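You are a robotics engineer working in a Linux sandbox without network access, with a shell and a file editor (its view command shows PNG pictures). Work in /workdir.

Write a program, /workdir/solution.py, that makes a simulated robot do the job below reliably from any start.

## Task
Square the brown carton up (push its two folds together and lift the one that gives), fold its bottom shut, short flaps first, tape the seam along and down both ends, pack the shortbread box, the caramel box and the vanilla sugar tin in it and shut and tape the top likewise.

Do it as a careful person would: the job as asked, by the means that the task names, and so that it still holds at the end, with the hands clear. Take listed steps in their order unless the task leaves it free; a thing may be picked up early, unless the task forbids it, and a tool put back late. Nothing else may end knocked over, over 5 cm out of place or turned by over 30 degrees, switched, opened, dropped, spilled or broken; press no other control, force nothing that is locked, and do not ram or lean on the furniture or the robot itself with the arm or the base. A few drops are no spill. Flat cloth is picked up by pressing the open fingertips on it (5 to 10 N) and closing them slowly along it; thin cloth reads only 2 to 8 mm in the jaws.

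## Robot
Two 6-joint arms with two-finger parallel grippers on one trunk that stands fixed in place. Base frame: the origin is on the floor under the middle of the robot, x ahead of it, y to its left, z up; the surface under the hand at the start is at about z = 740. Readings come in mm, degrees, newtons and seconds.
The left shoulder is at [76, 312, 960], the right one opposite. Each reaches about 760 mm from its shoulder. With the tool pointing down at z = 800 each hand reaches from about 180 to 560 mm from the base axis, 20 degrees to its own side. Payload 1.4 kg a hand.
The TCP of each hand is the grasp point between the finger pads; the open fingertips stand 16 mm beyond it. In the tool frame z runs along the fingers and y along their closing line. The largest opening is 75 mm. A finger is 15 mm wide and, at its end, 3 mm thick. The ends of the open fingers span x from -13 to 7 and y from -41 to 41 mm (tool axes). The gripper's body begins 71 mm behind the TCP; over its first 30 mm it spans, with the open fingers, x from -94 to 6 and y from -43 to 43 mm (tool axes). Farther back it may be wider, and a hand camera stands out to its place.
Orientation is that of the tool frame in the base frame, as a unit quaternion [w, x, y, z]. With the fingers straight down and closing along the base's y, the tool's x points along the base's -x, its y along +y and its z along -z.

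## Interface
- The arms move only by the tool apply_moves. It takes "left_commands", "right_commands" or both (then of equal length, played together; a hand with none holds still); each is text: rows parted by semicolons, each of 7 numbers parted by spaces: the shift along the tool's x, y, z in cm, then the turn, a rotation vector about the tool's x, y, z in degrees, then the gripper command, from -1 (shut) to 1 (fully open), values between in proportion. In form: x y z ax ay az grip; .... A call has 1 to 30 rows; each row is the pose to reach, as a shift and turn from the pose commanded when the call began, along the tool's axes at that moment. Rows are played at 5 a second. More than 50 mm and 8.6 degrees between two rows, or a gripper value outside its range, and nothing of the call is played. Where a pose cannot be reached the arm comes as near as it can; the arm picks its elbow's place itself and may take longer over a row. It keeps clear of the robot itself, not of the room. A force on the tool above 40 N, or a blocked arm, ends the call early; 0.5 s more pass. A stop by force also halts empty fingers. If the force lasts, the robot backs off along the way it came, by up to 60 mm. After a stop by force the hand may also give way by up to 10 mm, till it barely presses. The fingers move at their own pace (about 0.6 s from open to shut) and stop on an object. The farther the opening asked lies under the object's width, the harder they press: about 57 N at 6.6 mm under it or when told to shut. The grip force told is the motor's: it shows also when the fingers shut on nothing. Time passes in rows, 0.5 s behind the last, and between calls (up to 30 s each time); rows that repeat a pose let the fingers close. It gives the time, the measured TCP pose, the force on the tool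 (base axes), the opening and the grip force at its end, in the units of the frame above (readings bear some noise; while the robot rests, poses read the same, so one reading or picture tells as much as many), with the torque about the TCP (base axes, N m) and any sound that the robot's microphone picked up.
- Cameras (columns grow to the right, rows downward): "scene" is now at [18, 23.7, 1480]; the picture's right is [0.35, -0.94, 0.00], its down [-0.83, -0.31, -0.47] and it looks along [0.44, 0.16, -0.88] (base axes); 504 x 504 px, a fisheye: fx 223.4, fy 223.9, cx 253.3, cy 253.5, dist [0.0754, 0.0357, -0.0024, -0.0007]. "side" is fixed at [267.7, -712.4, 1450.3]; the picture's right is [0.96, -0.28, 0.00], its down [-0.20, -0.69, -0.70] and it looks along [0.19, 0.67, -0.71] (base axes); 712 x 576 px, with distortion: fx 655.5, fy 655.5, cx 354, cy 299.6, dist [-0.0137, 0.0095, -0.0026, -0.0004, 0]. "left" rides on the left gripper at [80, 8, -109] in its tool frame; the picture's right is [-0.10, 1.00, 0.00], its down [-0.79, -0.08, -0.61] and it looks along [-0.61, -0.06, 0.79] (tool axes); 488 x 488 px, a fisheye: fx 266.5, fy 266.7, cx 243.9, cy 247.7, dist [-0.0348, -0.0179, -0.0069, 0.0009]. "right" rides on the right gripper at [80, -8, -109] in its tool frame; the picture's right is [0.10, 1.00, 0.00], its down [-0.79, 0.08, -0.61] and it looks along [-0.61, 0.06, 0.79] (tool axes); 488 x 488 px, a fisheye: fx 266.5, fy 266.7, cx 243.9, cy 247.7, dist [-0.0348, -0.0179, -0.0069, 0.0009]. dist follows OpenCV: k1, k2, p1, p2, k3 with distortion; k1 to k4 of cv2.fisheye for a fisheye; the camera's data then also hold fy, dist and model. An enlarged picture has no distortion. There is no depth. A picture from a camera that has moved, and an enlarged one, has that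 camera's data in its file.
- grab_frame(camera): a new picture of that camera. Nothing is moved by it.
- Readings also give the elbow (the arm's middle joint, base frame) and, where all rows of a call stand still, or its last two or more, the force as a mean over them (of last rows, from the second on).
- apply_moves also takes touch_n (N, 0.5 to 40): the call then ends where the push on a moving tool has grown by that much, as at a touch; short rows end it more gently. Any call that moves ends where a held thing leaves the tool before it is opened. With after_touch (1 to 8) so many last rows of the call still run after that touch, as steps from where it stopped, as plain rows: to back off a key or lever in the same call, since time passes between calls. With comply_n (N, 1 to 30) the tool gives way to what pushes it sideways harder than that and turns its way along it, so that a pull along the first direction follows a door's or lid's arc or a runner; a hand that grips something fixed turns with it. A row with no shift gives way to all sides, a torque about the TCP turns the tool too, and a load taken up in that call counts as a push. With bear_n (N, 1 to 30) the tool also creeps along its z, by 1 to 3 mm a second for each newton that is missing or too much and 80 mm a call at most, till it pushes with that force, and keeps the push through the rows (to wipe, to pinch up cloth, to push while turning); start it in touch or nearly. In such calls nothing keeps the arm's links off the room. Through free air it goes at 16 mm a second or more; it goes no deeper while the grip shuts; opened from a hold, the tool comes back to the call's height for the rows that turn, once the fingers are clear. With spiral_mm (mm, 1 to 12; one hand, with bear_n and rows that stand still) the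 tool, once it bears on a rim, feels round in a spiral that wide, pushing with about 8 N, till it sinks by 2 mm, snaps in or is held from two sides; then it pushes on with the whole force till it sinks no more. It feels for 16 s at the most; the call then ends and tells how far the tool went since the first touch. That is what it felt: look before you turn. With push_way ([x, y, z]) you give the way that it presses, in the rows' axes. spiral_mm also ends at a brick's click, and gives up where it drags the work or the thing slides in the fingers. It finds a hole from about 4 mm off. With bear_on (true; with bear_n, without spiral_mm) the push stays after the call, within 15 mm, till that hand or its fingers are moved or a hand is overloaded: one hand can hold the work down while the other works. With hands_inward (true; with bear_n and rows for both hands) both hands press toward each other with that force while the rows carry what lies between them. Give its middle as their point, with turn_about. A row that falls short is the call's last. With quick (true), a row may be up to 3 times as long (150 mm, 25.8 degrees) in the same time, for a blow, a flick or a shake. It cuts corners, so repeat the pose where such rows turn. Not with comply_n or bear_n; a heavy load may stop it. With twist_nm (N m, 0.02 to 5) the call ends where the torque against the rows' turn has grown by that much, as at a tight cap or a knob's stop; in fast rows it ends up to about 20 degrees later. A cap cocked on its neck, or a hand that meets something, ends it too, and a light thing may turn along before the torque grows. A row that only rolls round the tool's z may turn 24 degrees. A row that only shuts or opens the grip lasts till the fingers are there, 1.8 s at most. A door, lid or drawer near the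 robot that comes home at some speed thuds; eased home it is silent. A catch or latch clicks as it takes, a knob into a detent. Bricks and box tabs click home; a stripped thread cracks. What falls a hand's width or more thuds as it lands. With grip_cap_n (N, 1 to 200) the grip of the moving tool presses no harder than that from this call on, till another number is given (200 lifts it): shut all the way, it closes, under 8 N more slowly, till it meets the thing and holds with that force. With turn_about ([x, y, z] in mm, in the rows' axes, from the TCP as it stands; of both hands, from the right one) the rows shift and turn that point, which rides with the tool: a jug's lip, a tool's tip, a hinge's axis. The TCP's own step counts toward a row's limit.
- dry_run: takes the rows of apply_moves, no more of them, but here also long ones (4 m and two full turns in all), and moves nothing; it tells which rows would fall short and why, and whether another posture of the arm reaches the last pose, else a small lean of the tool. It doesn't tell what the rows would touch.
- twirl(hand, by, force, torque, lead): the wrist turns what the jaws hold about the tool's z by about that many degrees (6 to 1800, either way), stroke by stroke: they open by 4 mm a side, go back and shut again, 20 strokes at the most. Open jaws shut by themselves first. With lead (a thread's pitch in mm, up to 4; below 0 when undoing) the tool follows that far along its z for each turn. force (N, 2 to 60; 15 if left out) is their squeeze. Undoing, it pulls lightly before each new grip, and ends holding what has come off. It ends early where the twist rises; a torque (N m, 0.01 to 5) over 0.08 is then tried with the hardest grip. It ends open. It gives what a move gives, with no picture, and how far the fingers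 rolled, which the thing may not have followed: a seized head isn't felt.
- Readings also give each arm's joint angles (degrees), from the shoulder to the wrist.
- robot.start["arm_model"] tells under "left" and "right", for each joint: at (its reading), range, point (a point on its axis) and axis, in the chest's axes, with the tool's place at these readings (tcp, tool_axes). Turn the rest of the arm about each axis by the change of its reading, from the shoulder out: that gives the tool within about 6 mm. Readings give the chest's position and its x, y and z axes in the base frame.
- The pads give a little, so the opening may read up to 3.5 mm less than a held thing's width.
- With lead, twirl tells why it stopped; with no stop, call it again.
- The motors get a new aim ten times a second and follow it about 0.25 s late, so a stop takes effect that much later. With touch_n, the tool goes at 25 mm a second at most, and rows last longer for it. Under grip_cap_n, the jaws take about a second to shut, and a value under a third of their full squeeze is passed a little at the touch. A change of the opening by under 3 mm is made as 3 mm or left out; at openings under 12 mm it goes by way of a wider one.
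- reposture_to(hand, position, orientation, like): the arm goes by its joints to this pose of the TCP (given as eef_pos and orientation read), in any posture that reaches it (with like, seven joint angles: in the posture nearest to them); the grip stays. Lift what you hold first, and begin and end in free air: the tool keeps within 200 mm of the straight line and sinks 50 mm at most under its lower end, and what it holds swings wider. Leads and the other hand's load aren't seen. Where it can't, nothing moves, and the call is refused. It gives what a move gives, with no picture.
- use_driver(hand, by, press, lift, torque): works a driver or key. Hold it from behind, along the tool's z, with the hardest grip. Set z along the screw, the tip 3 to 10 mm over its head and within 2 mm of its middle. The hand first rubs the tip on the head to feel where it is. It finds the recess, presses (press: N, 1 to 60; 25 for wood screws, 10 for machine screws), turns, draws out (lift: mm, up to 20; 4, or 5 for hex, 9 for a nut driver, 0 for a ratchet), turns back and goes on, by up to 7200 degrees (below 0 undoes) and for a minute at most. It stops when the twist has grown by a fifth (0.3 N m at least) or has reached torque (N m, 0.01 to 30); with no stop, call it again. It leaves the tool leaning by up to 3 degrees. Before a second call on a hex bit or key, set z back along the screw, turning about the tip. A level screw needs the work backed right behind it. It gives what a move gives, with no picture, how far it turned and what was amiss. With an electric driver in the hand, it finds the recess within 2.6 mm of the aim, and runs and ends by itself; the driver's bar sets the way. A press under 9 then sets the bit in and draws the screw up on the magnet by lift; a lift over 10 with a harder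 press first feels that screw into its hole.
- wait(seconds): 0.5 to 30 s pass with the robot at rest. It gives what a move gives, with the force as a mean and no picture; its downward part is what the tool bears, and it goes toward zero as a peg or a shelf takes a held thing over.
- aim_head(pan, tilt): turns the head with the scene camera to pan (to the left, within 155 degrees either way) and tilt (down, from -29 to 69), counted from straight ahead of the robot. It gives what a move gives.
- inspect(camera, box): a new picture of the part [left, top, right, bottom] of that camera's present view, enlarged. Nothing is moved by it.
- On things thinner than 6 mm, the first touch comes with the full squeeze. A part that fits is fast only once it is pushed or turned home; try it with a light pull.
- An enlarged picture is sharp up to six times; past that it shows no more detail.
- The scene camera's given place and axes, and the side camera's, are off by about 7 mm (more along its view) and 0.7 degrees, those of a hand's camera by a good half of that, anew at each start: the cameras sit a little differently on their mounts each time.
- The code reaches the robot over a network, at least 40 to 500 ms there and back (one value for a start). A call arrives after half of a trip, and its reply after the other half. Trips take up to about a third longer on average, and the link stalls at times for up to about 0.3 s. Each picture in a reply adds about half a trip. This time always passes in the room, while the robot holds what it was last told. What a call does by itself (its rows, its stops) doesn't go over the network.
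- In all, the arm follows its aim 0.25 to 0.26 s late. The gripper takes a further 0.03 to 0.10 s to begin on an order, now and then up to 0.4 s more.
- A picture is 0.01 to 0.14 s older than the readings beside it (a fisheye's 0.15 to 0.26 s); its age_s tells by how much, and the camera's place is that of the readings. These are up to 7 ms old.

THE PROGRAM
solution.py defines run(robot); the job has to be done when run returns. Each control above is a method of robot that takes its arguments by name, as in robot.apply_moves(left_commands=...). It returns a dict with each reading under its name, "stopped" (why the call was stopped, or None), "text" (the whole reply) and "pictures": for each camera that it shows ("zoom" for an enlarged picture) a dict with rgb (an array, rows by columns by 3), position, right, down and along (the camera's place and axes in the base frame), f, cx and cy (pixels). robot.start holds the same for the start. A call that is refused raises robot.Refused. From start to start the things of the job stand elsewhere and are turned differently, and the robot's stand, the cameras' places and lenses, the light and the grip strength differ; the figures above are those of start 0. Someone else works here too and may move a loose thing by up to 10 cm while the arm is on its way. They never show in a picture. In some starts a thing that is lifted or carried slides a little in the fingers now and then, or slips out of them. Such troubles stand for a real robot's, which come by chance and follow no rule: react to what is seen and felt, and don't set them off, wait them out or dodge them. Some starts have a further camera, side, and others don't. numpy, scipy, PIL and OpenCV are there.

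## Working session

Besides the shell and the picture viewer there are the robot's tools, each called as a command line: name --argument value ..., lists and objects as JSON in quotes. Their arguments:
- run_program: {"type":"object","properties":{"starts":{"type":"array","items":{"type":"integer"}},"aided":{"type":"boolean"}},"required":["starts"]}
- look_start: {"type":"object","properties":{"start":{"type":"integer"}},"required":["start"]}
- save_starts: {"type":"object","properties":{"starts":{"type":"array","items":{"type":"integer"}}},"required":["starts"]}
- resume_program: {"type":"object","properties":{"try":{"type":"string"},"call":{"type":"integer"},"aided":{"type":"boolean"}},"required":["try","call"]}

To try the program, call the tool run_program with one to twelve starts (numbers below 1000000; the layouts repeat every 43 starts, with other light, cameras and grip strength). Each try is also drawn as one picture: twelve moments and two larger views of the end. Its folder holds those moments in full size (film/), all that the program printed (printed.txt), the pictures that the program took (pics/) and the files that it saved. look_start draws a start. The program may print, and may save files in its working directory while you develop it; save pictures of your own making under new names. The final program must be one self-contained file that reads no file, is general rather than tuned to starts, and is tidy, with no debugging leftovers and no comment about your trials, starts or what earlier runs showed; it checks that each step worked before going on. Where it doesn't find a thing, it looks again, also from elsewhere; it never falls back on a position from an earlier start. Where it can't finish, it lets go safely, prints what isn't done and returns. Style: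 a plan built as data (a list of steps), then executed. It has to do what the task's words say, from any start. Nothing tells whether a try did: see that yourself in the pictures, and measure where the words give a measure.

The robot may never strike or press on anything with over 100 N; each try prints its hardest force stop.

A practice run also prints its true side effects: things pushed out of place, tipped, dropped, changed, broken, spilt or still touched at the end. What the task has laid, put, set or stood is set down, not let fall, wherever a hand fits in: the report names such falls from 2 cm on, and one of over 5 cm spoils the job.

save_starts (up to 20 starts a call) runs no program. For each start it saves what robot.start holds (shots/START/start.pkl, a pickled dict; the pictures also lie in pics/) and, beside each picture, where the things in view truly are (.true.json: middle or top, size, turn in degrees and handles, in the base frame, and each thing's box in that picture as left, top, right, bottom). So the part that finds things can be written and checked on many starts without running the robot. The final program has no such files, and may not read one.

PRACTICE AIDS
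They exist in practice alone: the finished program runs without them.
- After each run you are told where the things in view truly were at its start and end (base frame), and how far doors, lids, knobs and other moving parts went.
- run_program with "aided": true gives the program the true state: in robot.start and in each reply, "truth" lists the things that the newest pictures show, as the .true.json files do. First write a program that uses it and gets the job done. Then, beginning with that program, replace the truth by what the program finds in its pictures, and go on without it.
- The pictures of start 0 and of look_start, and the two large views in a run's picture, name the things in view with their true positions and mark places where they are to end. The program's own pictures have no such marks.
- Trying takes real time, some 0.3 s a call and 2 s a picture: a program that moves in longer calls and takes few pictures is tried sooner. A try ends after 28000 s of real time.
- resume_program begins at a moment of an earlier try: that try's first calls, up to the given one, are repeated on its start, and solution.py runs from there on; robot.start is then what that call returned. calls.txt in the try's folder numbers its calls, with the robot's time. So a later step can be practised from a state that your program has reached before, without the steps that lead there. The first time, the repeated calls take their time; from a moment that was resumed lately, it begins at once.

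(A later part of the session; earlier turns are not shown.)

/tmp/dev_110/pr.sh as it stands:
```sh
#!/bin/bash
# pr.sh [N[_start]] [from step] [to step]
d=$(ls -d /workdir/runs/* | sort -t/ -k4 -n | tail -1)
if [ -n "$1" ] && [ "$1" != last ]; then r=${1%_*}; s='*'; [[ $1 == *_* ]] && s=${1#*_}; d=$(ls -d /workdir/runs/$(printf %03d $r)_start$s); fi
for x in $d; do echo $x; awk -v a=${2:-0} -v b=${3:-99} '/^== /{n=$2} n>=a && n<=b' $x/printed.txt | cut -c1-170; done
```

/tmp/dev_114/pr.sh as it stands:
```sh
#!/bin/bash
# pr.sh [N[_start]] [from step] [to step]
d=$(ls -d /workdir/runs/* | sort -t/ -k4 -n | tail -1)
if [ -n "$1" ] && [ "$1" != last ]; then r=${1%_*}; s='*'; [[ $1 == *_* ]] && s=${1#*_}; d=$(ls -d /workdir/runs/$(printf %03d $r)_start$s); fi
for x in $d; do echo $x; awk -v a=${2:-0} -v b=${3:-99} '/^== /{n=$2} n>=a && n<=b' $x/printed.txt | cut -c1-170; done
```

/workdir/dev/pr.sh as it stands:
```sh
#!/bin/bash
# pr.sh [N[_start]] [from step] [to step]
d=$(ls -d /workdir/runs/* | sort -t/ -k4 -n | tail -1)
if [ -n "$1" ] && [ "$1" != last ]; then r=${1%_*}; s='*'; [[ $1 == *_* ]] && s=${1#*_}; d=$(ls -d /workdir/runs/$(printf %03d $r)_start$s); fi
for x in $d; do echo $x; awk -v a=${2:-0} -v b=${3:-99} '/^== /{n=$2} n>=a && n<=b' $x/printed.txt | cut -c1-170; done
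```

```bash
cd /workdir/dev; cat final.py; cat dbg.py
```

```text
def carry_out(job, what, step, *arguments):
    """Does a step, and begins it anew after trouble. Tells whether it has worked out."""
    for job.attempt in range(ATTEMPTS):
        try:
            if job.attempt:
                job.recover()
            step(job, *arguments)
            return True
        except Exception as trouble:
            print("Trying to %s: %s" % (what, trouble))
    return False


def run(robot):
    job = Job(robot)
    for number, step in enumerate(PLAN):
        if not carry_out(job, *step):
            for ending in ENDING:
                carry_out(job, *ending)
            print("Not done:", "; ".join(what for what, *_ in PLAN[number:]))
            return
    print("The carton is packed and taped.")


# ======================= dev only
np.set_printoptions(precision=1, suppress=True, linewidth=200)
TRUTH = {}; CALLS=[0]; FRAME=[Pose()]
def fm(v,n=0): return '('+' '.join('%.*f'%(n,x) for x in v)+')'
_call=Rig.call
def _counted(self,name,**a):
    r=_call(self,name,**a); CALLS[0]+=1
    for t in r.get('truth') or []: TRUTH[t['name'].replace('brown carton ', '').replace('brown ','')] = t
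    if r.get('stopped') and 'touch_n' not in a: print('   !stop',CALLS[0],str(r['stopped'])[:70]); show(self,'',st=True)
    for l in r['text'].split('\n'):
        if any(w in l for w in ('out of reach','leant','slid','slip','left the')) or l.startswith('heard') and set(l[6:].replace(',',' ').split())-{'rip'}: print('   !',CALLS[0],l[:130])
    return r
Rig.call=_counted
def show(rig, tag='', hands=HANDS, st=False):
    s = '%-7s' % (tag,); F=FRAME[0]
    for h in hands:
        p = rig.pose(h)
        s += ' %s%s F%s' % (h[0].upper(), fm(F.local(p.at(0,0,16))), fm(rig.force(h)@F.R))
        if 0.3<rig.opening(h)<74: s+=' o%.1f'%rig.opening(h)
    print(s, end='' if st else '\n')
    if st: state('',keys=st)
def state(tag='', keys=True):
    T=TRUTH; s = ' <%s> ' % tag
    if 'carton' in T: s += 'c%s y%.0f t%s ' % (fm(FRAME[0].local(T['carton']['centre'])), T['carton']['yaw'], T['carton']['tilt'])
    for k in sorted(T, key=lambda k: k.split()[::-1]):
        if 'now' in T[k]:
            n=''.join(w[0] for w in k.split()[:2])
            if (keys is True and (abs(T[k]['now'])>2 and n not in('bw','rw') or n=='lw')) or (keys is not True and n in keys): s += '%s=%.0f ' % (n, T[k]['now'])
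    print(s)
def ctruth():
    """middle of the walls; x toward the left wall, y toward the back wall"""
    g=lambda n:vec(*TRUTH[n]['centre'])
    l,r=g('left wall'),g('right wall'); c=(l+r)/2; x=unit(l-r); y=g('back wall')-g('carton'); y=unit(y-x*(x@y))
    return Pose(c,np.column_stack([x,y,np.cross(x,y)]))
def gtruth():
    g=TRUTH['red tape gun']; c=vec(*g['centre']); h=vec(*g['handles'][0])-c
    return flat_pose(*c, math.degrees(math.atan2(-h[1],-h[0]))-10.4)
SIDE=[None]
def side(rig,point,size):
    if SIDE[0] is None:
        try: SIDE[0]=View(rig.call('grab_frame',camera='side')['pictures']['side'])
        except Exception: SIDE[0]=False
    v=SIDE[0]
    if not v: return
    uv=v.project(np.array(point,float)); r=size/2*v.f[0]/np.linalg.norm(point-v.pose.p)
    rig.call('inspect',camera='side',box=[int(a) for a in (max(0,uv[0]-r*1.23),max(0,uv[1]-r),min(712,uv[0]+r*1.23),min(576,uv[1]+r))])
def ck(job,name):
    import pickle,base64,io,zlib
    rig=job.rig; job.bench.edges=None if name[0]!='!' else job.bench.edges; keep=rig.robot,rig.now; rig.robot=rig.now=None
    if rig.head is not None: rig.head.rgb=None
    G=globals()
    class P(pickle.Pickler):
        def persistent_id(self,o): return o.__name__ if isinstance(o,type) and G.get(o.__name__) is o and o.__module__==__name__ else None
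    b=io.BytesIO(); P(b).dump((CALLS[0],FRAME[0],job)); rig.robot,rig.now=keep
    open('ck_%s.txt'%name,'w').write("{'calls':%d,'data':%r}"%(CALLS[0],base64.b64encode(zlib.compress(b.getvalue())).decode()))
def boot(robot):
    import pickle,base64,io,zlib
    if 'RESUME' not in globals(): return Job(robot)
    G=globals()
    class U(pickle.Unpickler):
        def persistent_load(self,n): return G[n]
    CALLS[0],FRAME[0],old=U(io.BytesIO(zlib.decompress(base64.b64decode(RESUME['data'])))).load()
    job=Job(robot)
    for new,o in ((job.rig,old.rig),(job.bench,old.bench),(job,old)):
        new.__dict__.update({k:v for k,v in o.__dict__.items() if k not in('rig','bench','robot','now')})
    return job
def struth(H):
    c=ctruth(); x=c.R[:,0]*(1 if c.R[1,0]>0 else -1)
    return flat_pose(*c.p[:2],740+H,math.degrees(math.atan2(x[1],x[0])))
_find=Bench.find; _fit=fit; SC=[]; QUIET=[False]
def fit(*a,**k):
    r=_fit(*a,**k); SC.append(r[0]); return r
def _f(self,name,cands,shift,swing,hand=None):
    SC.clear(); P,k=_find(self,name,cands,shift,swing,hand); T=None; n=len(cands); extra=''
    try:
        if name=='carton':
            f=self.forms[k]; extra='sk%.0f %s'%(f.skew,'' if f.flaps else 'lying')
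            if f.flaps: T=struth(f.size)
            else: c=TRUTH['carton']; T=flat_pose(*c['centre'][:2],740,wrap(c['yaw']+90,180))
        elif name=='tape gun': T=gtruth()
    except KeyError: pass
    if not QUIET[0] or len(SC)>n: print('  see %s %s sc %.2f%s %s'%(name[:9],fm([*P.p[:2],P.yaw]),max(SC[-n:]),' (retry %.2f)'%max(SC[:n]) if len(SC)>n else '',extra), '' if T is None else 'err '+fm([*(P.p-T.p)[:2],wrap(P.yaw-T.yaw,180)],1))
    return P,k
Bench.find=_f
def spy(cls,name):
    f=getattr(cls,name); depth=spy.depth
    def g(self,*a,**k):
        depth[0]+=1
        try: r=f(self,*a,**k)
        finally: depth[0]-=1
        if depth[0]==0 and not QUIET[0]: print('  plan',name,str(('%.0f'%r[0],r[1],*[list(x) for x in r[2:]]) if isinstance(r,tuple) else r).replace(' | z 0.00 0.00 1.00',''))
        return r
    setattr(cls,name,g)
spy.depth=[0]
for n in('crimping','folding','taping','sealing_place','overturning','clamping','raising','rolling','parking','packing_place','relaying','towing','pulling','squeezing'): spy(Planner,n)
def tip_angle():
    c=ctruth(); return c
def cstate(tag=''):
    c=ctruth(); x=c.R[:,0]; f=cross(x,Z); print('   <%s> mid%s head %.0f roll %.0f ang %.0f lw %.0f'%(tag,fm(c.p),math.degrees(math.atan2(x[1],x[0])),math.degrees(math.asin(x[2])),math.degrees(math.atan2(c.R[:,1]@f,c.R[2,1])),TRUTH['left wall']['now']))

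def gun_err(job):
    """true gun in the frame of the believed gun: centre shift, dip and yaw of the handle"""
    g=TRUTH['red tape gun']; P=job.rig.pose('right')*job.held['right'][1].inv()
    c=P.local(g['centre']); h=unit(P.local(g['handles'][0])-c); h0=unit((-93,-17,0))
    R=Rotation.align_vectors([h],[h0])[0].as_matrix()
    return 'dc%s rot%s droller%s'%(fm(c),fm(rotvec(R)),fm(Pose(c,R).at(GUN_ROLLER)-GUN_ROLLER))
def roller(job):
    G=job.rig.pose('right')*job.held['right'][1].inv(); C=job.bench.carton; d=-G.R[:,0]@C.R
    return 'roller%s slant %.0f F%s'%(fm(C.local(G.at(GUN_ROLLER))),math.degrees(math.atan2(d[2],d[0])),fm(job.rig.force('right')@C.R))

def drive(robot,first=0,last=99):
    import time,traceback
    job=boot(robot)
    for number,(what,step,*arguments) in list(enumerate(PLAN))[first:last]:
        for job.attempt in range(ATTEMPTS):
            print('== %d %s [%d] call %d t %.0f cpu %.0f'%(number,what,job.attempt,CALLS[0],job.rig.now['clock'],time.process_time()))
            try:
                step(job,*arguments); break
            except (Trouble,robot.Refused) as trouble:
                print('TROUBLE',trouble,'@',[f.name for f in traceback.extract_tb(trouble.__traceback__)][1:]); state()
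                try: job.recover()
                except (Trouble,robot.Refused) as t2: print('TROUBLE in recover',t2)
        else:
            print('GAVE UP'); return job
        e=job.bench.edges; ck(job,str(number+1)); job.bench.edges=e
    print('FINISHED'); return job
```

```bash
cd /workdir/dev; rm -rf /tmp/dev_115; cp -r /workdir/dev /tmp/dev_115
```

```text
(no output)
```

run_program --starts '[45,52,17,10]' --aided true

```text
start 45: the program ran to its end; ended at 2523 s after 844 calls; force stops 4, the hardest at 42 N; side effects: none; picture: runs/115_start45/film.png
truly, at the start (base frame, mm): brown carton middle [352.0, -149.0, 742.0], turned -92.0 degrees; shortbread box middle [535.0, 68.0, 769.0], turned 85.0 degrees; brown carton inside top [307.0, -147.0, 818.0], turned -92.0 degrees; caramel box middle [430.0, 73.0, 766.0], turned 90.0 degrees; vanilla sugar tin middle [325.0, 89.0, 768.0], turned 94.0 degrees; brown carton back wall middle [345.0, -299.0, 751.0], turned to 178.0 degrees (shut 90.0, open 0.0); brown carton back bottom flap middle [257.0, -295.0, 751.0], turned to 0.0 degrees (shut 90.0, open 0.0); brown carton left wall middle [353.0, -114.0, 748.0], turned to 2.0 degrees (shut 90.0, open 0.0); brown carton front bottom flap middle [263.0, -145.0, 742.0], turned to 0.0 degrees (shut 90.0, open 0.0); brown carton right wall middle [344.0, -334.0, 744.0], turned to 2.0 degrees (shut 90.0, open 0.0); brown carton left bottom flap middle [268.0, -110.0, 748.0], turned to 0.0 degrees (shut 90.0, open 0.0); brown carton back top flap middle [434.0, -302.0, 751.0], turned to 0.0 degrees (shut 90.0, open 0.0); brown carton right bottom flap middle [259.0, -330.0, 744.0], turned to -0.0 degrees (shut 90.0, open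 0.0); brown carton front top flap middle [441.0, -153.0, 742.0], turned to 0.0 degrees (shut 90.0, open 0.0); brown carton left top flap middle [438.0, -117.0, 748.0], turned to 0.0 degrees (shut 90.0, open 0.0); brown carton right top flap middle [429.0, -337.0, 744.0], turned to -0.0 degrees (shut 90.0, open 0.0)
truly, at the end (base frame, mm): shortbread box middle [432.0, -197.0, 767.0], turned 130.0 degrees; brown carton inside top [459.0, -168.0, 748.0], turned -51.0 degrees; caramel box middle [486.0, -152.0, 765.0], turned -49.0 degrees; vanilla sugar tin middle [440.0, -179.0, 806.0], turned -140.0 degrees; red tape gun middle [345.0, -514.0, 778.0], turned 4.0 degrees; tape board middle [355.0, -514.0, 744.0], turned -91.0 degrees; brown carton back wall middle [400.0, -217.0, 792.0], turned to 90.2 degrees (shut 90.0, open 0.0)
truly, parts that move: brown carton back wall turns from 90 (shut) to 0 (open) degrees: 178 at the start, 47.4 to 178 on the way, 90.2 at the end; brown carton back bottom flap turns from 90 (shut) to 0 (open) degrees: 0 at the start, -41.2 to 90.3 on the way, 90 at the end; brown carton left wall turns from 90 (shut) to 0 (open) degrees: 2 at the start, 2 to 132.6 on the way, 89.8 at the end; brown carton front bottom flap turns from 90 (shut) to 0 (open) degrees: 0 at the start, -1.5 to 90.4 on the way, 90 at the end; brown carton right wall turns from 90 (shut) to 0 (open) degrees: 2 at the start, 2 to 132.6 on the way, 89.8 at the end; brown carton left bottom flap turns from 90 (shut) to 0 (open) degrees: 0 at the start, 0 to 153.2 on the way, 89.7 at the end; brown carton back top flap turns from 90 (shut) to 0 (open) degrees: 0 at the start, -8.9 to 90.3 on the way, 90.1 at the end; brown carton right bottom flap turns from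 90 (shut) to 0 (open) degrees: -0 at the start, -0 to 150.6 on the way, 89.7 at the end
| x -0.59 0.81 0.00]
  plan towing ('7', 64.0, ['right'])
  see carton (461 -169 130) sc 0.37 sk90  err (1.1 -1.0 0.4)
  plan towing ('15', 64.0, ['right'])
  see carton (460 -169 129) sc 0.32 sk90  err (0.5 -0.4 0.1)
   tow lag ['(-6 -0 0)']
tow     R(453 -171 846) F(4 -1 8) o64.0 <> c(519 -120 792) y-51 t90 bb=90 fb=90 lb=90 rb=90 bt=85 ft=85 lt=89 rt=89 lw=90 
   tow lag ['(-5 -0 0)']
tow     R(453 -171 846) F(7 -1 8) o64.0 <> c(519 -120 792) y-51 t90 bb=90 fb=90 lb=90 rb=90 bt=87 ft=86 lt=90 rt=90 lw=90 
   tow lag ['(-3 -0 0)']
tow     R(451 -171 846) F(5 0 8) o64.0 <> c(519 -120 792) y-51 t90 bb=90 fb=90 lb=90 rb=90 bt=87 ft=85 lt=90 rt=90 lw=90 
  see carton (455 -164 129) sc 0.36 sk90  err (-4.5 4.7 -0.0)
  plan taping ('6', (35, (50, 0), (0, 60, -55)))
  plan taping ('6', (35, (50, 0), (0, 60, -55)))
  see tape gun (309 -511 16) sc 0.79  err (-3.8 6.2 0.4)
  see tape gun (312 -515 15) sc 0.75  err (-1.0 1.5 -0.8)
  plan taping ('6', (35, (50, 0), (0, 60, -55)))
  see carton (460 -169 129) sc 0.34 sk90  err (0.9 -0.7 -0.3)
  plan taping ('4', (35, (50, 0), (0, 60, -55)))
  see carton (458 -166 129) sc 0.35 sk90  err (-1.8 2.0 -0.3)
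hold    L(409 -104 843) F(-1 0 16) o24.8
 <> c(519 -120 792) y-51 t90 bb=90 fb=90 lb=90 rb=90 bt=90 ft=90 lt=90 rt=90 lw=90 
   at (79 -2 -1)
    grip 0.73 moved (9 3)
   ! 798 heard: rip, snap, rip, rip
   roll (-123, -5, 105, 5, 0) rsrr roller(-124 2 -10) slant 106 F(-1 2 -5)
   roll (-55, 16, 80, 1, 7) rr roller(-48 4 13) slant 81 F(-0 1 3)
    grip 0.71 moved (0 0)
   roll (95, 16, 38, 1, 7) rrrrrrr roller(101 -5 12) slant 40 F(0 0 2)
    grip 0.75 moved (0 1)
   roll (123, 6, 38, 0, 2)  roller(133 -2 -7) slant 40 F(1 -1 -5)
   ! 813 heard: rip, rip, snap, rip
   roll (123, -58, 38, -7, 1) rrsr roller(115 3 -52) slant 36 F(7 -0 -3)
   ! 814 heard: snap
   roll (123, -58, 57, -5, 0) s roller(118 -3 -51) slant 55 F(8 -1 -2)
   roll (160, 40, 55, 0, 0)  roller(157 1 37) slant 55 F(1 -1 -4)
    grip 0.74 moved (1 1)
  see carton (457 -166 129) sc 0.33 sk90  err (-2.6 2.3 -0.1)
   tape (0.20 0.17 0.16 0.12 0.24 0.24 0.28 0.37 0.53)
   tape (0.20 0.17 0.16 0.12 0.24 0.24 0.28 0.37 0.53)
   tape (0.71 0.77 0.70)
== 24 put the tape gun back [0] call 827 t 2489 cpu 201
  see tape gun (313 -509 23) sc 0.79  err (-3.7 5.3 -0.3)
  see tape gun (319 -512 22) sc 0.76  err (1.8 1.8 -1.6)
    grip 0.20 moved (1 6)
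  see tape gun (341 -508 4) sc 0.75  err (-3.8 6.3 0.4)
== 25 take the hands clear [0] call 844 t 2522 cpu 203
FINISHED

start 52: the program ran to its end; ended at 1017 s after 406 calls; force stops 0; side effects: none; picture: runs/115_start52/film.png
truly, at the start (base frame, mm): brown carton middle [302.0, -102.0, 742.0], turned -77.0 degrees; shortbread box middle [515.0, 266.0, 769.0], turned 124.0 degrees; brown carton inside top [259.0, -112.0, 818.0], turned -77.0 degrees; caramel box middle [429.0, 205.0, 766.0], turned 128.0 degrees; vanilla sugar tin middle [337.0, 152.0, 768.0], turned 133.0 degrees; brown carton back wall middle [337.0, -248.0, 751.0], turned to 178.0 degrees (shut 90.0, open 0.0); brown carton back top flap middle [423.0, -227.0, 751.0], turned to 0.0 degrees (shut 90.0, open 0.0); sweets board middle [429.0, 205.0, 744.0], turned 128.0 degrees; brown carton front top flap middle [389.0, -82.0, 742.0], turned to 0.0 degrees (shut 90.0, open 0.0); brown carton left wall middle [294.0, -68.0, 748.0], turned to 2.0 degrees (shut 90.0, open 0.0); brown carton left top flap middle [377.0, -48.0, 748.0], turned to 0.0 degrees (shut 90.0, open 0.0); brown carton back bottom flap middle [250.0, -268.0, 751.0], turned to 0.0 degrees (shut 90.0, open 0.0); brown carton front bottom flap middle [216.0, -122.0, 742.0], turned to 0.0 degrees (shut 90.0, open 0.0); brown carton left bottom flap middle [212.0, -87.0, 748.0], turned to 0.0 degrees (shut 90.0, open 0.0); carton leaflet middle [607.0, -194.0, 873.0], turned -84.0 degrees; red tape gun middle [414.0, -553.0, 778.0], turned -7.0 degrees
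truly, at the end (base frame, mm): brown carton middle [434.0, -179.0, 765.0], turned -75.0 degrees; shortbread box middle [515.0, 266.0, 769.0], turned 124.0 degrees; brown carton inside top [362.0, -199.0, 812.0], turned -75.0 degrees; caramel box middle [429.0, 205.0, 766.0], turned 128.0 degrees; vanilla sugar tin middle [337.0, 152.0, 768.0], turned 133.0 degrees; red tape gun middle [350.0, -581.0, 778.0], turned 14.0 degrees; tape board middle [425.0, -558.0, 744.0], turned -102.0 degrees; brown carton right wall middle [431.0, -299.0, 833.0], turned to 87.4 degrees (shut 90.0, open 0.0); brown carton right bottom flap middle [380.0, -274.0, 813.0], turned to 89.9 degrees (shut 90.0, open 0.0); brown carton back wall middle [368.0, -204.0, 901.0], turned to 92.6 degrees (shut 90.0, open 0.0); brown carton back bottom flap middle [341.0, -211.0, 844.0], turned to 90.2 degrees (shut 90.0, open 0.0); brown carton right top flap middle [503.0, -279.0, 872.0], turned to 0.2 degrees (shut 90.0, open 0.0)
truly, parts that move: brown carton back wall turns from 90 (shut) to 0 (open) degrees: 178 at the start, 47.4 to 178 on the way, 92.6 at the end; brown carton back top flap turns from 90 (shut) to 0 (open) degrees: 0 at the start, -1.4 to 5.5 on the way, 0.9 at the end; brown carton front top flap turns from 90 (shut) to 0 (open) degrees: 0 at the start, -2.9 to 4.8 on the way, -0.3 at the end; brown carton left wall turns from 90 (shut) to 0 (open) degrees: 2 at the start, 2 to 132.6 on the way, 87.4 at the end; brown carton left top flap turns from 90 (shut) to 0 (open) degrees: 0 at the start, 0 to 1.4 on the way, 0.9 at the end; brown carton back bottom flap turns from 90 (shut) to 0 (open) degrees: 0 at the start, -37.1 to 90.4 on the way, 90.2 at the end; brown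 carton front bottom flap turns from 90 (shut) to 0 (open) degrees: 0 at the start, -1.5 to 90.4 on the way, 90.2 at the end; brown carton left bottom flap turns from 90 (shut) to 0 (open) degrees: 0 at the start, 0 to 151.6 on the way, 89.9 at the end
65))
  plan clamping ('10', {'right': (30, 35, 75), 'left': (30, 45, 15)})
  see carton (373 -218 114) sc 0.35 sk88  err (-5.5 6.2 1.0)
  see carton (259 -277 90) sc 0.22 (retry 0.15) sk88  err (-154.0 -106.4 -6.0)
   tape (0.26 0.01 0.11 0.16 0.19 0.15 0.21 0.31 0.10)
TROUBLE the carton has not rolled over @ ['lay_down']
 <> c(448 -163 765) y-84 t27 bb=90 fb=90 lb=90 rb=90 lw=87 
TROUBLE in recover the carton was not found
== 12 roll it on to its side [1] call 318 t 821 cpu 65
  plan clamping ('15', {'right': (30, 35, 30), 'left': (0, 45, 0)})
  plan packing_place [375.0 -230.0 844.0 | x -0.53 0.85 0.00]
  plan rolling ('8', ([395.0 -170.0 740.0 | x 0.98 0.21 0.00], 65))
  plan clamping ('8', {'right': (120, 35, 60), 'left': (30, 45, 15)})
TROUBLE the carton was not found @ ['lay_down', 'approach', 'find_carton', '_f', 'find']
 <> c(434 -179 765) y-75 t27 bb=90 fb=90 lb=90 rb=90 lw=87 
TROUBLE in recover the carton was not found
== 12 roll it on to its side [2] call 340 t 870 cpu 74
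  plan clamping ('15', {'right': (30, 35, 30), 'left': (0, 45, 0)})
  plan packing_place [375.0 -230.0 844.0 | x -0.53 0.85 0.00]
  plan rolling ('8', ([395.0 -170.0 740.0 | x 0.98 0.21 0.00], 65))
  plan clamping ('8', {'right': (120, 35, 60), 'left': (30, 45, 15)})
TROUBLE the carton was not found @ ['lay_down', 'approach', 'find_carton', '_f', 'find']
 <> c(434 -179 765) y-75 t27 bb=90 fb=90 lb=90 rb=90 lw=87 
TROUBLE in recover the carton was not found
== 12 roll it on to its side [3] call 362 t 919 cpu 84
  plan clamping ('15', {'right': (30, 35, 30), 'left': (0, 45, 0)})
  plan packing_place [375.0 -230.0 844.0 | x -0.53 0.85 0.00]
  plan rolling ('8', ([395.0 -170.0 740.0 | x 0.98 0.21 0.00], 65))
  plan clamping ('8', {'right': (120, 35, 60), 'left': (30, 45, 15)})
TROUBLE the carton was not found @ ['lay_down', 'approach', 'find_carton', '_f', 'find']
 <> c(434 -179 765) y-75 t27 bb=90 fb=90 lb=90 rb=90 lw=87 
TROUBLE in recover the carton was not found
== 12 roll it on to its side [4] call 384 t 968 cpu 93
  plan clamping ('15', {'right': (30, 35, 30), 'left': (0, 45, 0)})
  plan packing_place [375.0 -230.0 844.0 | x -0.53 0.85 0.00]
  plan rolling ('8', ([395.0 -170.0 740.0 | x 0.98 0.21 0.00], 65))
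  plan clamping ('8', {'right': (120, 35, 60), 'left': (30, 45, 15)})
TROUBLE the carton was not found @ ['lay_down', 'approach', 'find_carton', '_f', 'find']
 <> c(434 -179 765) y-75 t27 bb=90 fb=90 lb=90 rb=90 lw=87 
TROUBLE in recover the carton was not found
GAVE UP

start 17: the program ran to its end; ended at 1691 s after 577 calls; force stops 0; side effects: none; picture: runs/115_start17/film.png
truly, at the start (base frame, mm): brown carton middle [450.0, -98.0, 742.0], turned -105.0 degrees; shortbread box middle [681.0, 125.0, 769.0], turned 75.0 degrees; brown carton inside top [407.0, -87.0, 818.0], turned -105.0 degrees; caramel box middle [578.0, 148.0, 766.0], turned 80.0 degrees; vanilla sugar tin middle [478.0, 182.0, 768.0], turned 84.0 degrees; brown carton back bottom flap middle [325.0, -219.0, 751.0], turned to 0.0 degrees (shut 90.0, open 0.0); brown carton back wall middle [411.0, -243.0, 751.0], turned to 178.0 degrees (shut 90.0, open 0.0); brown carton right bottom flap middle [320.0, -254.0, 744.0], turned to -0.0 degrees (shut 90.0, open 0.0); brown carton front bottom flap middle [365.0, -75.0, 742.0], turned to 0.0 degrees (shut 90.0, open 0.0); brown carton left bottom flap middle [378.0, -42.0, 748.0], turned to 0.0 degrees (shut 90.0, open 0.0); brown carton left wall middle [460.0, -64.0, 748.0], turned to 2.0 degrees (shut 90.0, open 0.0); brown carton back top flap middle [496.0, -266.0, 751.0], turned to 0.0 degrees (shut 90.0, open 0.0); brown carton front top flap middle [536.0, -122.0, 742.0], turned to 0.0 degrees (shut 90.0, open 0.0); brown carton left top flap middle [541.0, -87.0, 748.0], turned to 0.0 degrees (shut 90.0, open 0.0); sweets board middle [578.0, 148.0, 744.0], turned 80.0 degrees
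truly, at the end (base frame, mm): brown carton middle [530.0, -92.0, 792.0], turned -49.0 degrees; shortbread box middle [448.0, -177.0, 767.0], turned 133.0 degrees; brown carton inside top [472.0, -142.0, 748.0], turned -49.0 degrees; caramel box middle [503.0, -128.0, 765.0], turned 133.0 degrees; vanilla sugar tin middle [461.0, -154.0, 806.0], turned -137.0 degrees; red tape gun middle [549.0, -552.0, 778.0], turned 15.0 degrees; tape board middle [562.0, -553.0, 744.0], turned -80.0 degrees
truly, parts that move: brown carton back bottom flap turns from 90 (shut) to 0 (open) degrees: 0 at the start, -16.9 to 90.4 on the way, 90 at the end; brown carton back wall turns from 90 (shut) to 0 (open) degrees: 178 at the start, 46.3 to 178 on the way, 90.4 at the end; brown carton right bottom flap turns from 90 (shut) to 0 (open) degrees: -0 at the start, -0 to 151.1 on the way, 89.7 at the end; brown carton front bottom flap turns from 90 (shut) to 0 (open) degrees: 0 at the start, -0.8 to 90.4 on the way, 90 at the end; brown carton left bottom flap turns from 90 (shut) to 0 (open) degrees: 0 at the start, 0 to 153.7 on the way, 89.7 at the end; brown carton left wall turns from 90 (shut) to 0 (open) degrees: 2 at the start, 2 to 133.7 on the way, 89.6 at the end; brown carton back top flap turns from 90 (shut) to 0 (open) degrees: 0 at the start, -2.2 to 90.3 on the way, 90 at the end; brown carton front top flap turns from 90 (shut) to 0 (open) degrees: 0 at the start, -17.4 to 90.3 on the way, 90.3 at the end
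0 lb=90 rb=90 bt=90 ft=-2 lt=90 rt=90 lw=90 
  see carton (471 -141 131) sc 0.33 sk90  err (-1.1 1.5 0.1)
   rest (85, 52, 85, 0) 90
 <> c(530 -92 792) y-49 t90 bb=90 fb=90 lb=90 rb=90 bt=53 ft=-2 lt=87 rt=87 lw=90 
== 22 fold the top's far long flap [0] call 504 t 1467 cpu 82
  plan taping ('13', (15, (50, 0), (0, 60, -55)))
  plan folding ('15', ('right', 60, 15, 22))
  plan folding ('15', ('right', 60, 15, 22))
  see carton (471 -141 131) sc 0.32 sk90  err (-1.1 1.5 0.1)
folded  R(471 -91 842) F(1 0 12) <> c(530 -92 792) y-49 t90 bb=90 fb=90 lb=90 rb=90 bt=60 ft=90 lt=90 rt=90 lw=90 
  see carton (475 -144 131) sc 0.47 sk90  err (2.2 -1.8 0.1)
   rest (85, 52, 85, 56) 90
 <> c(530 -92 792) y-49 t90 bb=90 fb=90 lb=90 rb=90 bt=53 ft=53 lt=87 rt=87 lw=90 
== 23 tape the top along and down both ends [0] call 513 t 1518 cpu 83
  plan taping ('13', (15, (50, 0), (0, 60, -55)))
  plan taping ('13', (15, (50, 0), (0, 60, -55)))
  see tape gun (491 -577 25) sc 0.67  err (-0.3 0.1 0.5)
  see tape gun (490 -577 23) sc 0.66  err (-0.9 0.1 -1.4)
  plan taping ('13', (15, (50, 0), (0, 60, -55)))
  see carton (475 -144 131) sc 0.37 sk90  err (2.2 -1.8 0.1)
hold    L(421 -83 845) F(-1 2 14) o24.5
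 <> c(530 -92 792) y-49 t90 bb=90 fb=90 lb=90 rb=90 bt=90 ft=90 lt=90 rt=90 lw=90 
   at (82 1 1)
    grip 0.80 moved (1 2)
   ! 532 heard: rip, snap, rip, rip
   roll (-123, -5, 105, 5, 0) rsrr roller(-122 3 -10) slant 106 F(-4 2 -5)
   roll (-55, 16, 80, 1, 7) rr roller(-47 2 13) slant 82 F(-1 -0 4)
    grip 0.81 moved (0 0)
   roll (95, 16, 38, 1, 7) rrrrrrrr roller(98 1 12) slant 39 F(-1 2 3)
    grip 0.78 moved (0 0)
   roll (123, 6, 38, 0, 2)  roller(125 5 -6) slant 39 F(-1 1 -3)
   ! 546 heard: rip, rip, snap, rip
   roll (123, -58, 38, -7, 1) rrsr roller(117 8 -59) slant 37 F(6 -1 -2)
   ! 547 heard: snap
   roll (123, -58, 57, -5, 0) s roller(121 -1 -53) slant 56 F(6 1 -2)
   roll (160, 40, 55, 0, 0)  roller(158 1 38) slant 55 F(-2 2 -6)
    grip 0.79 moved (1 3)
  see carton (471 -141 131) sc 0.39 sk90  err (-1.2 1.5 -0.1)
   tape (0.20 0.11 0.11 0.14 0.22 0.35 0.39 0.40 0.45)
   tape (0.20 0.11 0.11 0.14 0.22 0.35 0.39 0.40 0.45)
   tape (0.72 0.71 0.75)
== 24 put the tape gun back [0] call 560 t 1661 cpu 87
  see tape gun (489 -576 23) sc 0.70  err (-0.2 -1.1 -0.1)
  see tape gun (496 -572 24) sc 0.68  err (7.3 3.0 0.5)
    grip 0.23 moved (1 5)
  see tape gun (549 -552 14) sc 0.71  err (0.4 -0.3 -0.1)
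== 25 take the hands clear [0] call 577 t 1691 cpu 88
FINISHED

start 10: the program ran to its end; ended at 1425 s after 509 calls; force stops 0; side effects: none; picture: runs/115_start10/film.png
truly, at the start (base frame, mm): shortbread box middle [442.0, 143.0, 769.0], turned -17.0 degrees; brown carton inside top [441.0, -52.0, 818.0], turned -93.0 degrees; caramel box middle [470.0, 244.0, 766.0], turned -12.0 degrees; vanilla sugar tin middle [507.0, 344.0, 768.0], turned -8.0 degrees; brown carton back bottom flap middle [390.0, -200.0, 751.0], turned to 0.0 degrees (shut 90.0, open 0.0); brown carton front bottom flap middle [397.0, -50.0, 742.0], turned to 0.0 degrees (shut 90.0, open 0.0); brown carton left bottom flap middle [403.0, -15.0, 748.0], turned to 0.0 degrees (shut 90.0, open 0.0); sweets board middle [470.0, 244.0, 744.0], turned -12.0 degrees; brown carton right bottom flap middle [392.0, -235.0, 744.0], turned to -0.0 degrees (shut 90.0, open 0.0); brown carton back wall middle [478.0, -204.0, 751.0], turned to 178.0 degrees (shut 90.0, open 0.0); brown carton left wall middle [487.0, -19.0, 748.0], turned to 2.0 degrees (shut 90.0, open 0.0); brown carton right wall middle [477.0, -239.0, 744.0], turned to 2.0 degrees (shut 90.0, open 0.0); brown carton back top flap middle [567.0, -208.0, 751.0], turned to 0.0 degrees (shut 90.0, open 0.0); brown carton front top flap middle [574.0, -59.0, 742.0], turned to 0.0 degrees (shut 90.0, open 0.0); brown carton left top flap middle [572.0, -23.0, 748.0], turned to 0.0 degrees (shut 90.0, open 0.0); brown carton right top flap middle [561.0, -243.0, 744.0], turned to -0.0 degrees (shut 90.0, open 0.0)
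truly, at the end (base frame, mm): brown carton middle [508.0, -111.0, 792.0], turned -51.0 degrees; shortbread box middle [418.0, -188.0, 767.0], turned -49.0 degrees; brown carton inside top [448.0, -159.0, 748.0], turned -51.0 degrees; caramel box middle [467.0, -131.0, 765.0], turned -49.0 degrees; vanilla sugar tin middle [433.0, -168.0, 806.0], turned -140.0 degrees; red tape gun middle [498.0, -522.0, 778.0], turned 11.0 degrees; tape board middle [508.0, -520.0, 744.0], turned -83.0 degrees
truly, parts that move: brown carton back bottom flap turns from 90 (shut) to 0 (open) degrees: 0 at the start, -18.4 to 90.4 on the way, 90 at the end; brown carton front bottom flap turns from 90 (shut) to 0 (open) degrees: 0 at the start, -0.2 to 90.4 on the way, 90 at the end; brown carton left bottom flap turns from 90 (shut) to 0 (open) degrees: 0 at the start, 0 to 152.1 on the way, 89.7 at the end; brown carton right bottom flap turns from 90 (shut) to 0 (open) degrees: -0 at the start, -0 to 151.6 on the way, 89.7 at the end; brown carton back wall turns from 90 (shut) to 0 (open) degrees: 178 at the start, 46.3 to 178 on the way, 90.4 at the end; brown carton left wall turns from 90 (shut) to 0 (open) degrees: 2 at the start, 2 to 133.7 on the way, 89.6 at the end; brown carton right wall turns from 90 (shut) to 0 (open) degrees: 2 at the start, 2 to 133.7 on the way, 89.6 at the end; brown carton back top flap turns from 90 (shut) to 0 (open) degrees: 0 at the start, -1.6 to 90.3 on the way, 90.2 at the end
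=90 rb=90 bt=90 ft=-7 lt=90 rt=90 lw=90 
  see carton (443 -158 129) sc 0.28 sk90  err (-4.1 2.0 -0.2)
   rest (82, 52, 85, -6) 90
 <> c(507 -111 792) y-51 t90 bb=90 fb=90 lb=90 rb=90 bt=53 ft=-7 lt=87 rt=87 lw=90 
== 22 fold the top's far long flap [0] call 436 t 1209 cpu 65
  plan taping ('9', (5, (50, 0), (0, 60, -55)))
  plan folding ('15', ('right', 60, 15, 22))
  plan folding ('15', ('right', 60, 15, 22))
  see carton (447 -161 129) sc 0.29 sk90  err (-0.8 -1.3 0.2)
folded  R(444 -107 841) F(0 2 12) <> c(507 -111 792) y-51 t90 bb=90 fb=90 lb=90 rb=90 bt=62 ft=90 lt=90 rt=90 lw=90 
  see carton (446 -161 129) sc 0.41 sk90  err (-1.5 -1.1 0.2)
   rest (82, 52, 85, 54) 90
 <> c(507 -111 792) y-51 t90 bb=90 fb=90 lb=90 rb=90 bt=53 ft=53 lt=87 rt=87 lw=90 
== 23 tape the top along and down both ends [0] call 445 t 1258 cpu 67
  plan taping ('9', (5, (50, 0), (0, 60, -55)))
  plan taping ('9', (5, (50, 0), (0, 60, -55)))
  see tape gun (492 -511 33) sc 0.65  err (-4.1 0.2 0.1)
  see tape gun (495 -512 32) sc 0.63  err (-0.8 -1.2 -1.6)
  plan taping ('9', (5, (50, 0), (0, 60, -55)))
  see carton (448 -163 129) sc 0.33 sk90  err (0.6 -2.5 0.2)
hold    L(390 -97 842) F(-0 1 13) o24.8
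 <> c(508 -111 792) y-51 t90 bb=90 fb=90 lb=90 rb=90 bt=90 ft=90 lt=90 rt=90 lw=90 
   at (87 4 -2)
    grip 0.75 moved (2 1)
   ! 464 heard: rip, snap, rip, rip
   roll (-123, -5, 105, 5, 0) rsrr roller(-121 4 -11) slant 106 F(-7 1 -6)
   roll (-55, 16, 80, 1, 7) rrr roller(-45 5 9) slant 82 F(-1 -1 3)
    grip 0.73 moved (0 0)
   roll (95, 16, 38, 1, 7) rrrrrrrr roller(97 3 9) slant 39 F(-1 1 2)
    grip 0.72 moved (0 0)
   roll (123, 6, 38, 0, 2)  roller(124 8 -7) slant 39 F(-1 2 -4)
   ! 478 heard: rip, rip, snap, rip
   roll (123, -58, 38, -7, 1) rrsr roller(116 7 -59) slant 37 F(7 -1 -2)
   ! 479 heard: snap
   roll (123, -58, 57, -5, 0) s roller(119 1 -56) slant 56 F(9 -0 -4)
   roll (160, 40, 55, 0, 0)  roller(157 -1 38) slant 55 F(-0 -1 -4)
    grip 0.74 moved (0 1)
  see carton (445 -159 129) sc 0.39 sk90  err (-2.5 -0.1 0.4)
   tape (0.39 0.36 0.33 0.28 0.24 0.20 0.12 0.13 0.23)
   tape (0.39 0.36 0.33 0.28 0.24 0.20 0.12 0.13 0.23)
   tape (0.71 0.64 0.76)
== 24 put the tape gun back [0] call 492 t 1396 cpu 71
  see tape gun (491 -512 32) sc 0.70  err (-3.9 0.4 -0.2)
  see tape gun (500 -509 31) sc 0.63  err (4.9 3.2 -1.0)
    grip 0.27 moved (21 8)
  see tape gun (495 -520 11) sc 0.73  err (-3.5 2.1 0.1)
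== 25 take the hands clear [0] call 509 t 1425 cpu 73
FINISHED
```

```bash
cd /workdir/dev; cat q.sh; grep -n "^==\|TROUBLE\|!stop" /workdir/runs/115_start45/printed.txt | cut -c1-200 | head -100
```

```text
#!/bin/bash
# q.sh run from to : compact log
/workdir/dev/pr.sh $1 $2 $3 | tail -n +2 | grep -v "^   sq\|plant\|${X:-zzzz}" | awk '{ if ($0!=prev) print; prev=$0 }' | sed 's/ sk90 / /; s/bb=90 fb=90 lb=9. rb=9. //; s/np.float64//g; s/ cpu.*//' | cut -c1-${W:-140}
1:== 0 calibrate the arms and cameras [0] call 0 t 0 cpu 0
2:== 1 find the things [0] call 71 t 141 cpu 13
10:== 2 push the carton's folds together [0] call 84 t 152 cpu 19
70:== 3 square the carton up [0] call 114 t 258 cpu 29
74:== 4 stand it bottom up [0] call 125 t 307 cpu 32
80:== 5 fold the bottom's left short flap [0] call 135 t 343 cpu 36
88:== 6 fold the bottom's right short flap [0] call 144 t 372 cpu 37
96:== 7 pinch the bottom's left short flap level [0] call 153 t 402 cpu 38
103:   !stop 159 stopped in row 2 (right hand): the held thing left the tool; the comma
112:== 8 pinch the bottom's right short flap level [0] call 166 t 442 cpu 39
118:   !stop 171 stopped in row 4 (right hand): the held thing left the tool; the comma
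122:   !stop 172 stopped in row 2 (right hand): the held thing left the tool; the comma
131:== 9 fold the bottom's near long flap [0] call 179 t 482 cpu 41
143:== 10 fold the bottom's far long flap [0] call 190 t 538 cpu 43
152:== 11 tape the bottom along and down both ends [0] call 200 t 594 cpu 45
182:== 12 roll it on to its side [0] call 263 t 775 cpu 51
204:TROUBLE the carton has not rolled over @ ['lay_down']
207:== 12 roll it on to its side [1] call 295 t 879 cpu 69
217:TROUBLE the carton has not rolled over @ ['lay_down']
220:== 12 roll it on to its side [2] call 313 t 941 cpu 85
227:== 13 stand it on its bottom [0] call 321 t 985 cpu 100
233:== 14 pack the shortbread box [0] call 331 t 1032 cpu 114
247:== 15 pack the caramel box [0] call 367 t 1128 cpu 117
262:== 16 pack the vanilla sugar tin [0] call 405 t 1233 cpu 120
267:TROUBLE the vanilla sugar tin is not between the fingers @ ['pack', 'pick']
270:== 16 pack the vanilla sugar tin [1] call 423 t 1274 cpu 122
278:TROUBLE the vanilla sugar tin is not between the fingers @ ['pack', 'pick']
282:== 16 pack the vanilla sugar tin [2] call 454 t 1344 cpu 124
291:TROUBLE the vanilla sugar tin is not between the fingers @ ['pack', 'relay', 'pick']
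294:== 16 pack the vanilla sugar tin [3] call 477 t 1398 cpu 126
311:== 17 fold the top's left short flap [0] call 522 t 1519 cpu 130
319:== 18 fold the top's right short flap [0] call 531 t 1548 cpu 131
327:== 19 pinch the top's left short flap level [0] call 540 t 1574 cpu 132
339:== 20 pinch the top's right short flap level [0] call 552 t 1633 cpu 134
351:== 21 fold the top's near long flap [0] call 564 t 1691 cpu 135
369:   !stop 587 stopped in row 24 (right hand): the force on the tool passed its limit
371:TROUBLE a move was stopped: stopped in row 24 (right hand): the force on the tool passed its limit at 42 N (the readings are from after the stop); the commanded pose is now the measured one @ ['fo
375:== 21 fold the top's near long flap [1] call 596 t 1772 cpu 144
381:   !stop 601 stopped in row 24 (right hand): the force on the tool passed its limit
383:TROUBLE a move was stopped: stopped in row 24 (right hand): the force on the tool passed its limit at 40 N (the readings are from after the stop); the commanded pose is now the measured one @ ['fo
387:== 21 fold the top's near long flap [2] call 611 t 1807 cpu 146
400:   !stop 626 stopped in row 24 (right hand): the force on the tool passed its limit
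402:TROUBLE a move was stopped: stopped in row 24 (right hand): the force on the tool passed its limit at 42 N (the readings are from after the stop); the commanded pose is now the measured one @ ['fo
406:== 21 fold the top's near long flap [3] call 636 t 1868 cpu 151
419:   !stop 652 stopped (right hand): the force on the tool passed its limit at 40 N (
454:== 22 fold the top's far long flap [0] call 708 t 2106 cpu 170
480:== 23 tape the top along and down both ends [0] call 744 t 2230 cpu 181
547:== 24 put the tape gun back [0] call 827 t 2489 cpu 201
552:== 25 take the hands clear [0] call 844 t 2522 cpu 203
```

```bash
cd /workdir/dev; awk '/^== 11 /,/^== 12 .*\[1\]/' /workdir/runs/115_start52/printed.txt | cut -c1-220 | tail -50; grep -n "^==\|TROUBLE\|!stop" /workdir/runs/115_start52/printed.txt | cut -c1-200 | head -30
```

```text
    grip 0.23 moved (15 15)
  see tape gun (343 -573 14) sc 0.79  err (-7.1 7.4 -0.2)
  see tape gun (348 -581 14) sc 0.75  err (-2.4 -0.8 0.4)
  plan taping ('11', (5, (50, 0), (0, 60, -70)))
  see carton (375 -222 131) sc 0.44 sk88  err (-0.3 0.9 0.3)
hold    L(322 -163 917) F(-0 0 15) o24.8
 <> c(315 -269 866) y-49 t90 bb=90 fb=90 lb=92 rb=92 lw=87 
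   at (79 1 0)
    grip 0.74 moved (1 0)
   roll (-123, -5, 105, 5, 0) rr roller(-121 1 -9) slant 107 F(-8 0 -4)
   roll (-55, 16, 80, 1, 7) rrr roller(-48 1 15) slant 81 F(-2 -1 4)
    grip 0.72 moved (0 1)
   roll (95, 16, 38, 1, 7) rrrrrrr roller(99 -0 14) slant 39 F(-2 -0 4)
    grip 0.76 moved (0 0)
   roll (123, 6, 38, 0, 2)  roller(128 0 0) slant 39 F(-0 0 -3)
   roll (123, -58, 38, -7, 1) rr roller(111 11 -58) slant 35 F(6 1 -5)
   ! 259 heard: snap
   roll (123, -58, 57, -5, 0) s roller(114 -0 -54) slant 54 F(6 2 -3)
   roll (160, 40, 55, 0, 0)  roller(160 -2 40) slant 55 F(-1 0 -4)
    grip 0.79 moved (0 1)
  see carton (392 -224 138) sc 0.30 sk88  err (3.2 -5.1 0.0)
   tape (0.44 0.40 0.36 0.34 0.32 0.23 0.22 0.11 0.10)
   tape (0.44 0.40 0.36 0.34 0.32 0.23 0.22 0.11 0.10)
   tape (0.82 0.78 0.74)
== 12 roll it on to its side [0] call 272 t 719 cpu 50
  plan clamping ('-50', {'right': (0, 45, 30)})
  plan towing ('14', 0, ['left', 'right'])
  see carton (389 -219 138) sc 0.40 sk88  err (-0.1 0.4 0.4)
  plan towing ('15', 0, ['left', 'right'])
  see carton (394 -223 138) sc 0.40 sk88  err (5.1 -4.3 0.4)
  plan towing ('14', 0, ['left', 'right'])
  see carton (389 -218 138) sc 0.39 sk88  err (-0.3 0.5 0.4)
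  plan towing ('15', 0, ['left', 'right'])
  see carton (389 -218 138) sc 0.42 sk88  err (-0.3 0.5 0.4)
   tow lag ['(6 5 0)', '(-12 7 -0)']
tow     L(378 -120 920) F(-2 -0 7) R(380 -321 921) F(3 -0 4) <> c(316 -260 866) y-62 t90 bb=90 fb=90 lb=92 rb=92 lw=87 
   tow lag ['(2 3 0)', '(-0 3 -0)']
tow     L(382 -118 920) F(-4 0 5) R(368 -317 921) F(3 -1 4) <> c(309 -253 866) y-66 t90 bb=90 fb=90 lb=92 rb=92 lw=87 
  see carton (374 -219 114) sc 0.32 sk88  err (-4.3 5.0 0.8)
  plan clamping ('15', {'right': (30, 35, 45), 'left': (0, 45, 0)})
  plan packing_place [375.0 -230.0 844.0 | x -0.53 0.85 0.00]
  plan rolling ('7', ([395.0 -170.0 740.0 | x 0.98 0.21 0.00], 65))
  plan clamping ('10', {'right': (30, 35, 75), 'left': (30, 45, 15)})
  see carton (373 -218 114) sc 0.35 sk88  err (-5.5 6.2 1.0)
  see carton (259 -277 90) sc 0.22 (retry 0.15) sk88  err (-154.0 -106.4 -6.0)
   tape (0.26 0.01 0.11 0.16 0.19 0.15 0.21 0.31 0.10)
TROUBLE the carton has not rolled over @ ['lay_down']
 <> c(448 -163 765) y-84 t27 bb=90 fb=90 lb=90 rb=90 lw=87 
TROUBLE in recover the carton was not found
== 12 roll it on to its side [1] call 318 t 821 cpu 65
1:== 0 calibrate the arms and cameras [0] call 0 t 0 cpu 0
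2:== 1 find the things [0] call 71 t 124 cpu 12
10:== 2 push the carton's folds together [0] call 84 t 134 cpu 19
28:== 3 square the carton up [0] call 115 t 221 cpu 23
32:== 4 stand it bottom up [0] call 126 t 264 cpu 26
38:== 5 fold the bottom's left short flap [0] call 136 t 298 cpu 33
46:== 6 fold the bottom's right short flap [0] call 146 t 328 cpu 34
54:== 7 pinch the bottom's left short flap level [0] call 155 t 354 cpu 35
60:   !stop 160 stopped in row 2 (right hand): the held thing left the tool; the comma
70:== 8 pinch the bottom's right short flap level [0] call 168 t 394 cpu 36
76:   !stop 173 stopped in row 2 (right hand): the held thing left the tool; the comma
80:   !stop 174 stopped in row 2 (right hand): the held thing left the tool; the comma
89:== 9 fold the bottom's near long flap [0] call 181 t 430 cpu 38
104:== 10 fold the bottom's far long flap [0] call 200 t 507 cpu 44
113:== 11 tape the bottom along and down both ends [0] call 209 t 556 cpu 45
143:== 12 roll it on to its side [0] call 272 t 719 cpu 50
165:TROUBLE the carton has not rolled over @ ['lay_down']
167:TROUBLE in recover the carton was not found
168:== 12 roll it on to its side [1] call 318 t 821 cpu 65
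173:TROUBLE the carton was not found @ ['lay_down', 'approach', 'find_carton', '_f', 'find']
175:TROUBLE in recover the carton was not found
176:== 12 roll it on to its side [2] call 340 t 870 cpu 74
181:TROUBLE the carton was not found @ ['lay_down', 'approach', 'find_carton', '_f', 'find']
183:TROUBLE in recover the carton was not found
184:== 12 roll it on to its side [3] call 362 t 919 cpu 84
189:TROUBLE the carton was not found @ ['lay_down', 'approach', 'find_carton', '_f', 'find']
191:TROUBLE in recover the carton was not found
192:== 12 roll it on to its side [4] call 384 t 968 cpu 93
197:TROUBLE the carton was not found @ ['lay_down', 'approach', 'find_carton', '_f', 'find']
199:TROUBLE in recover the carton was not found
```

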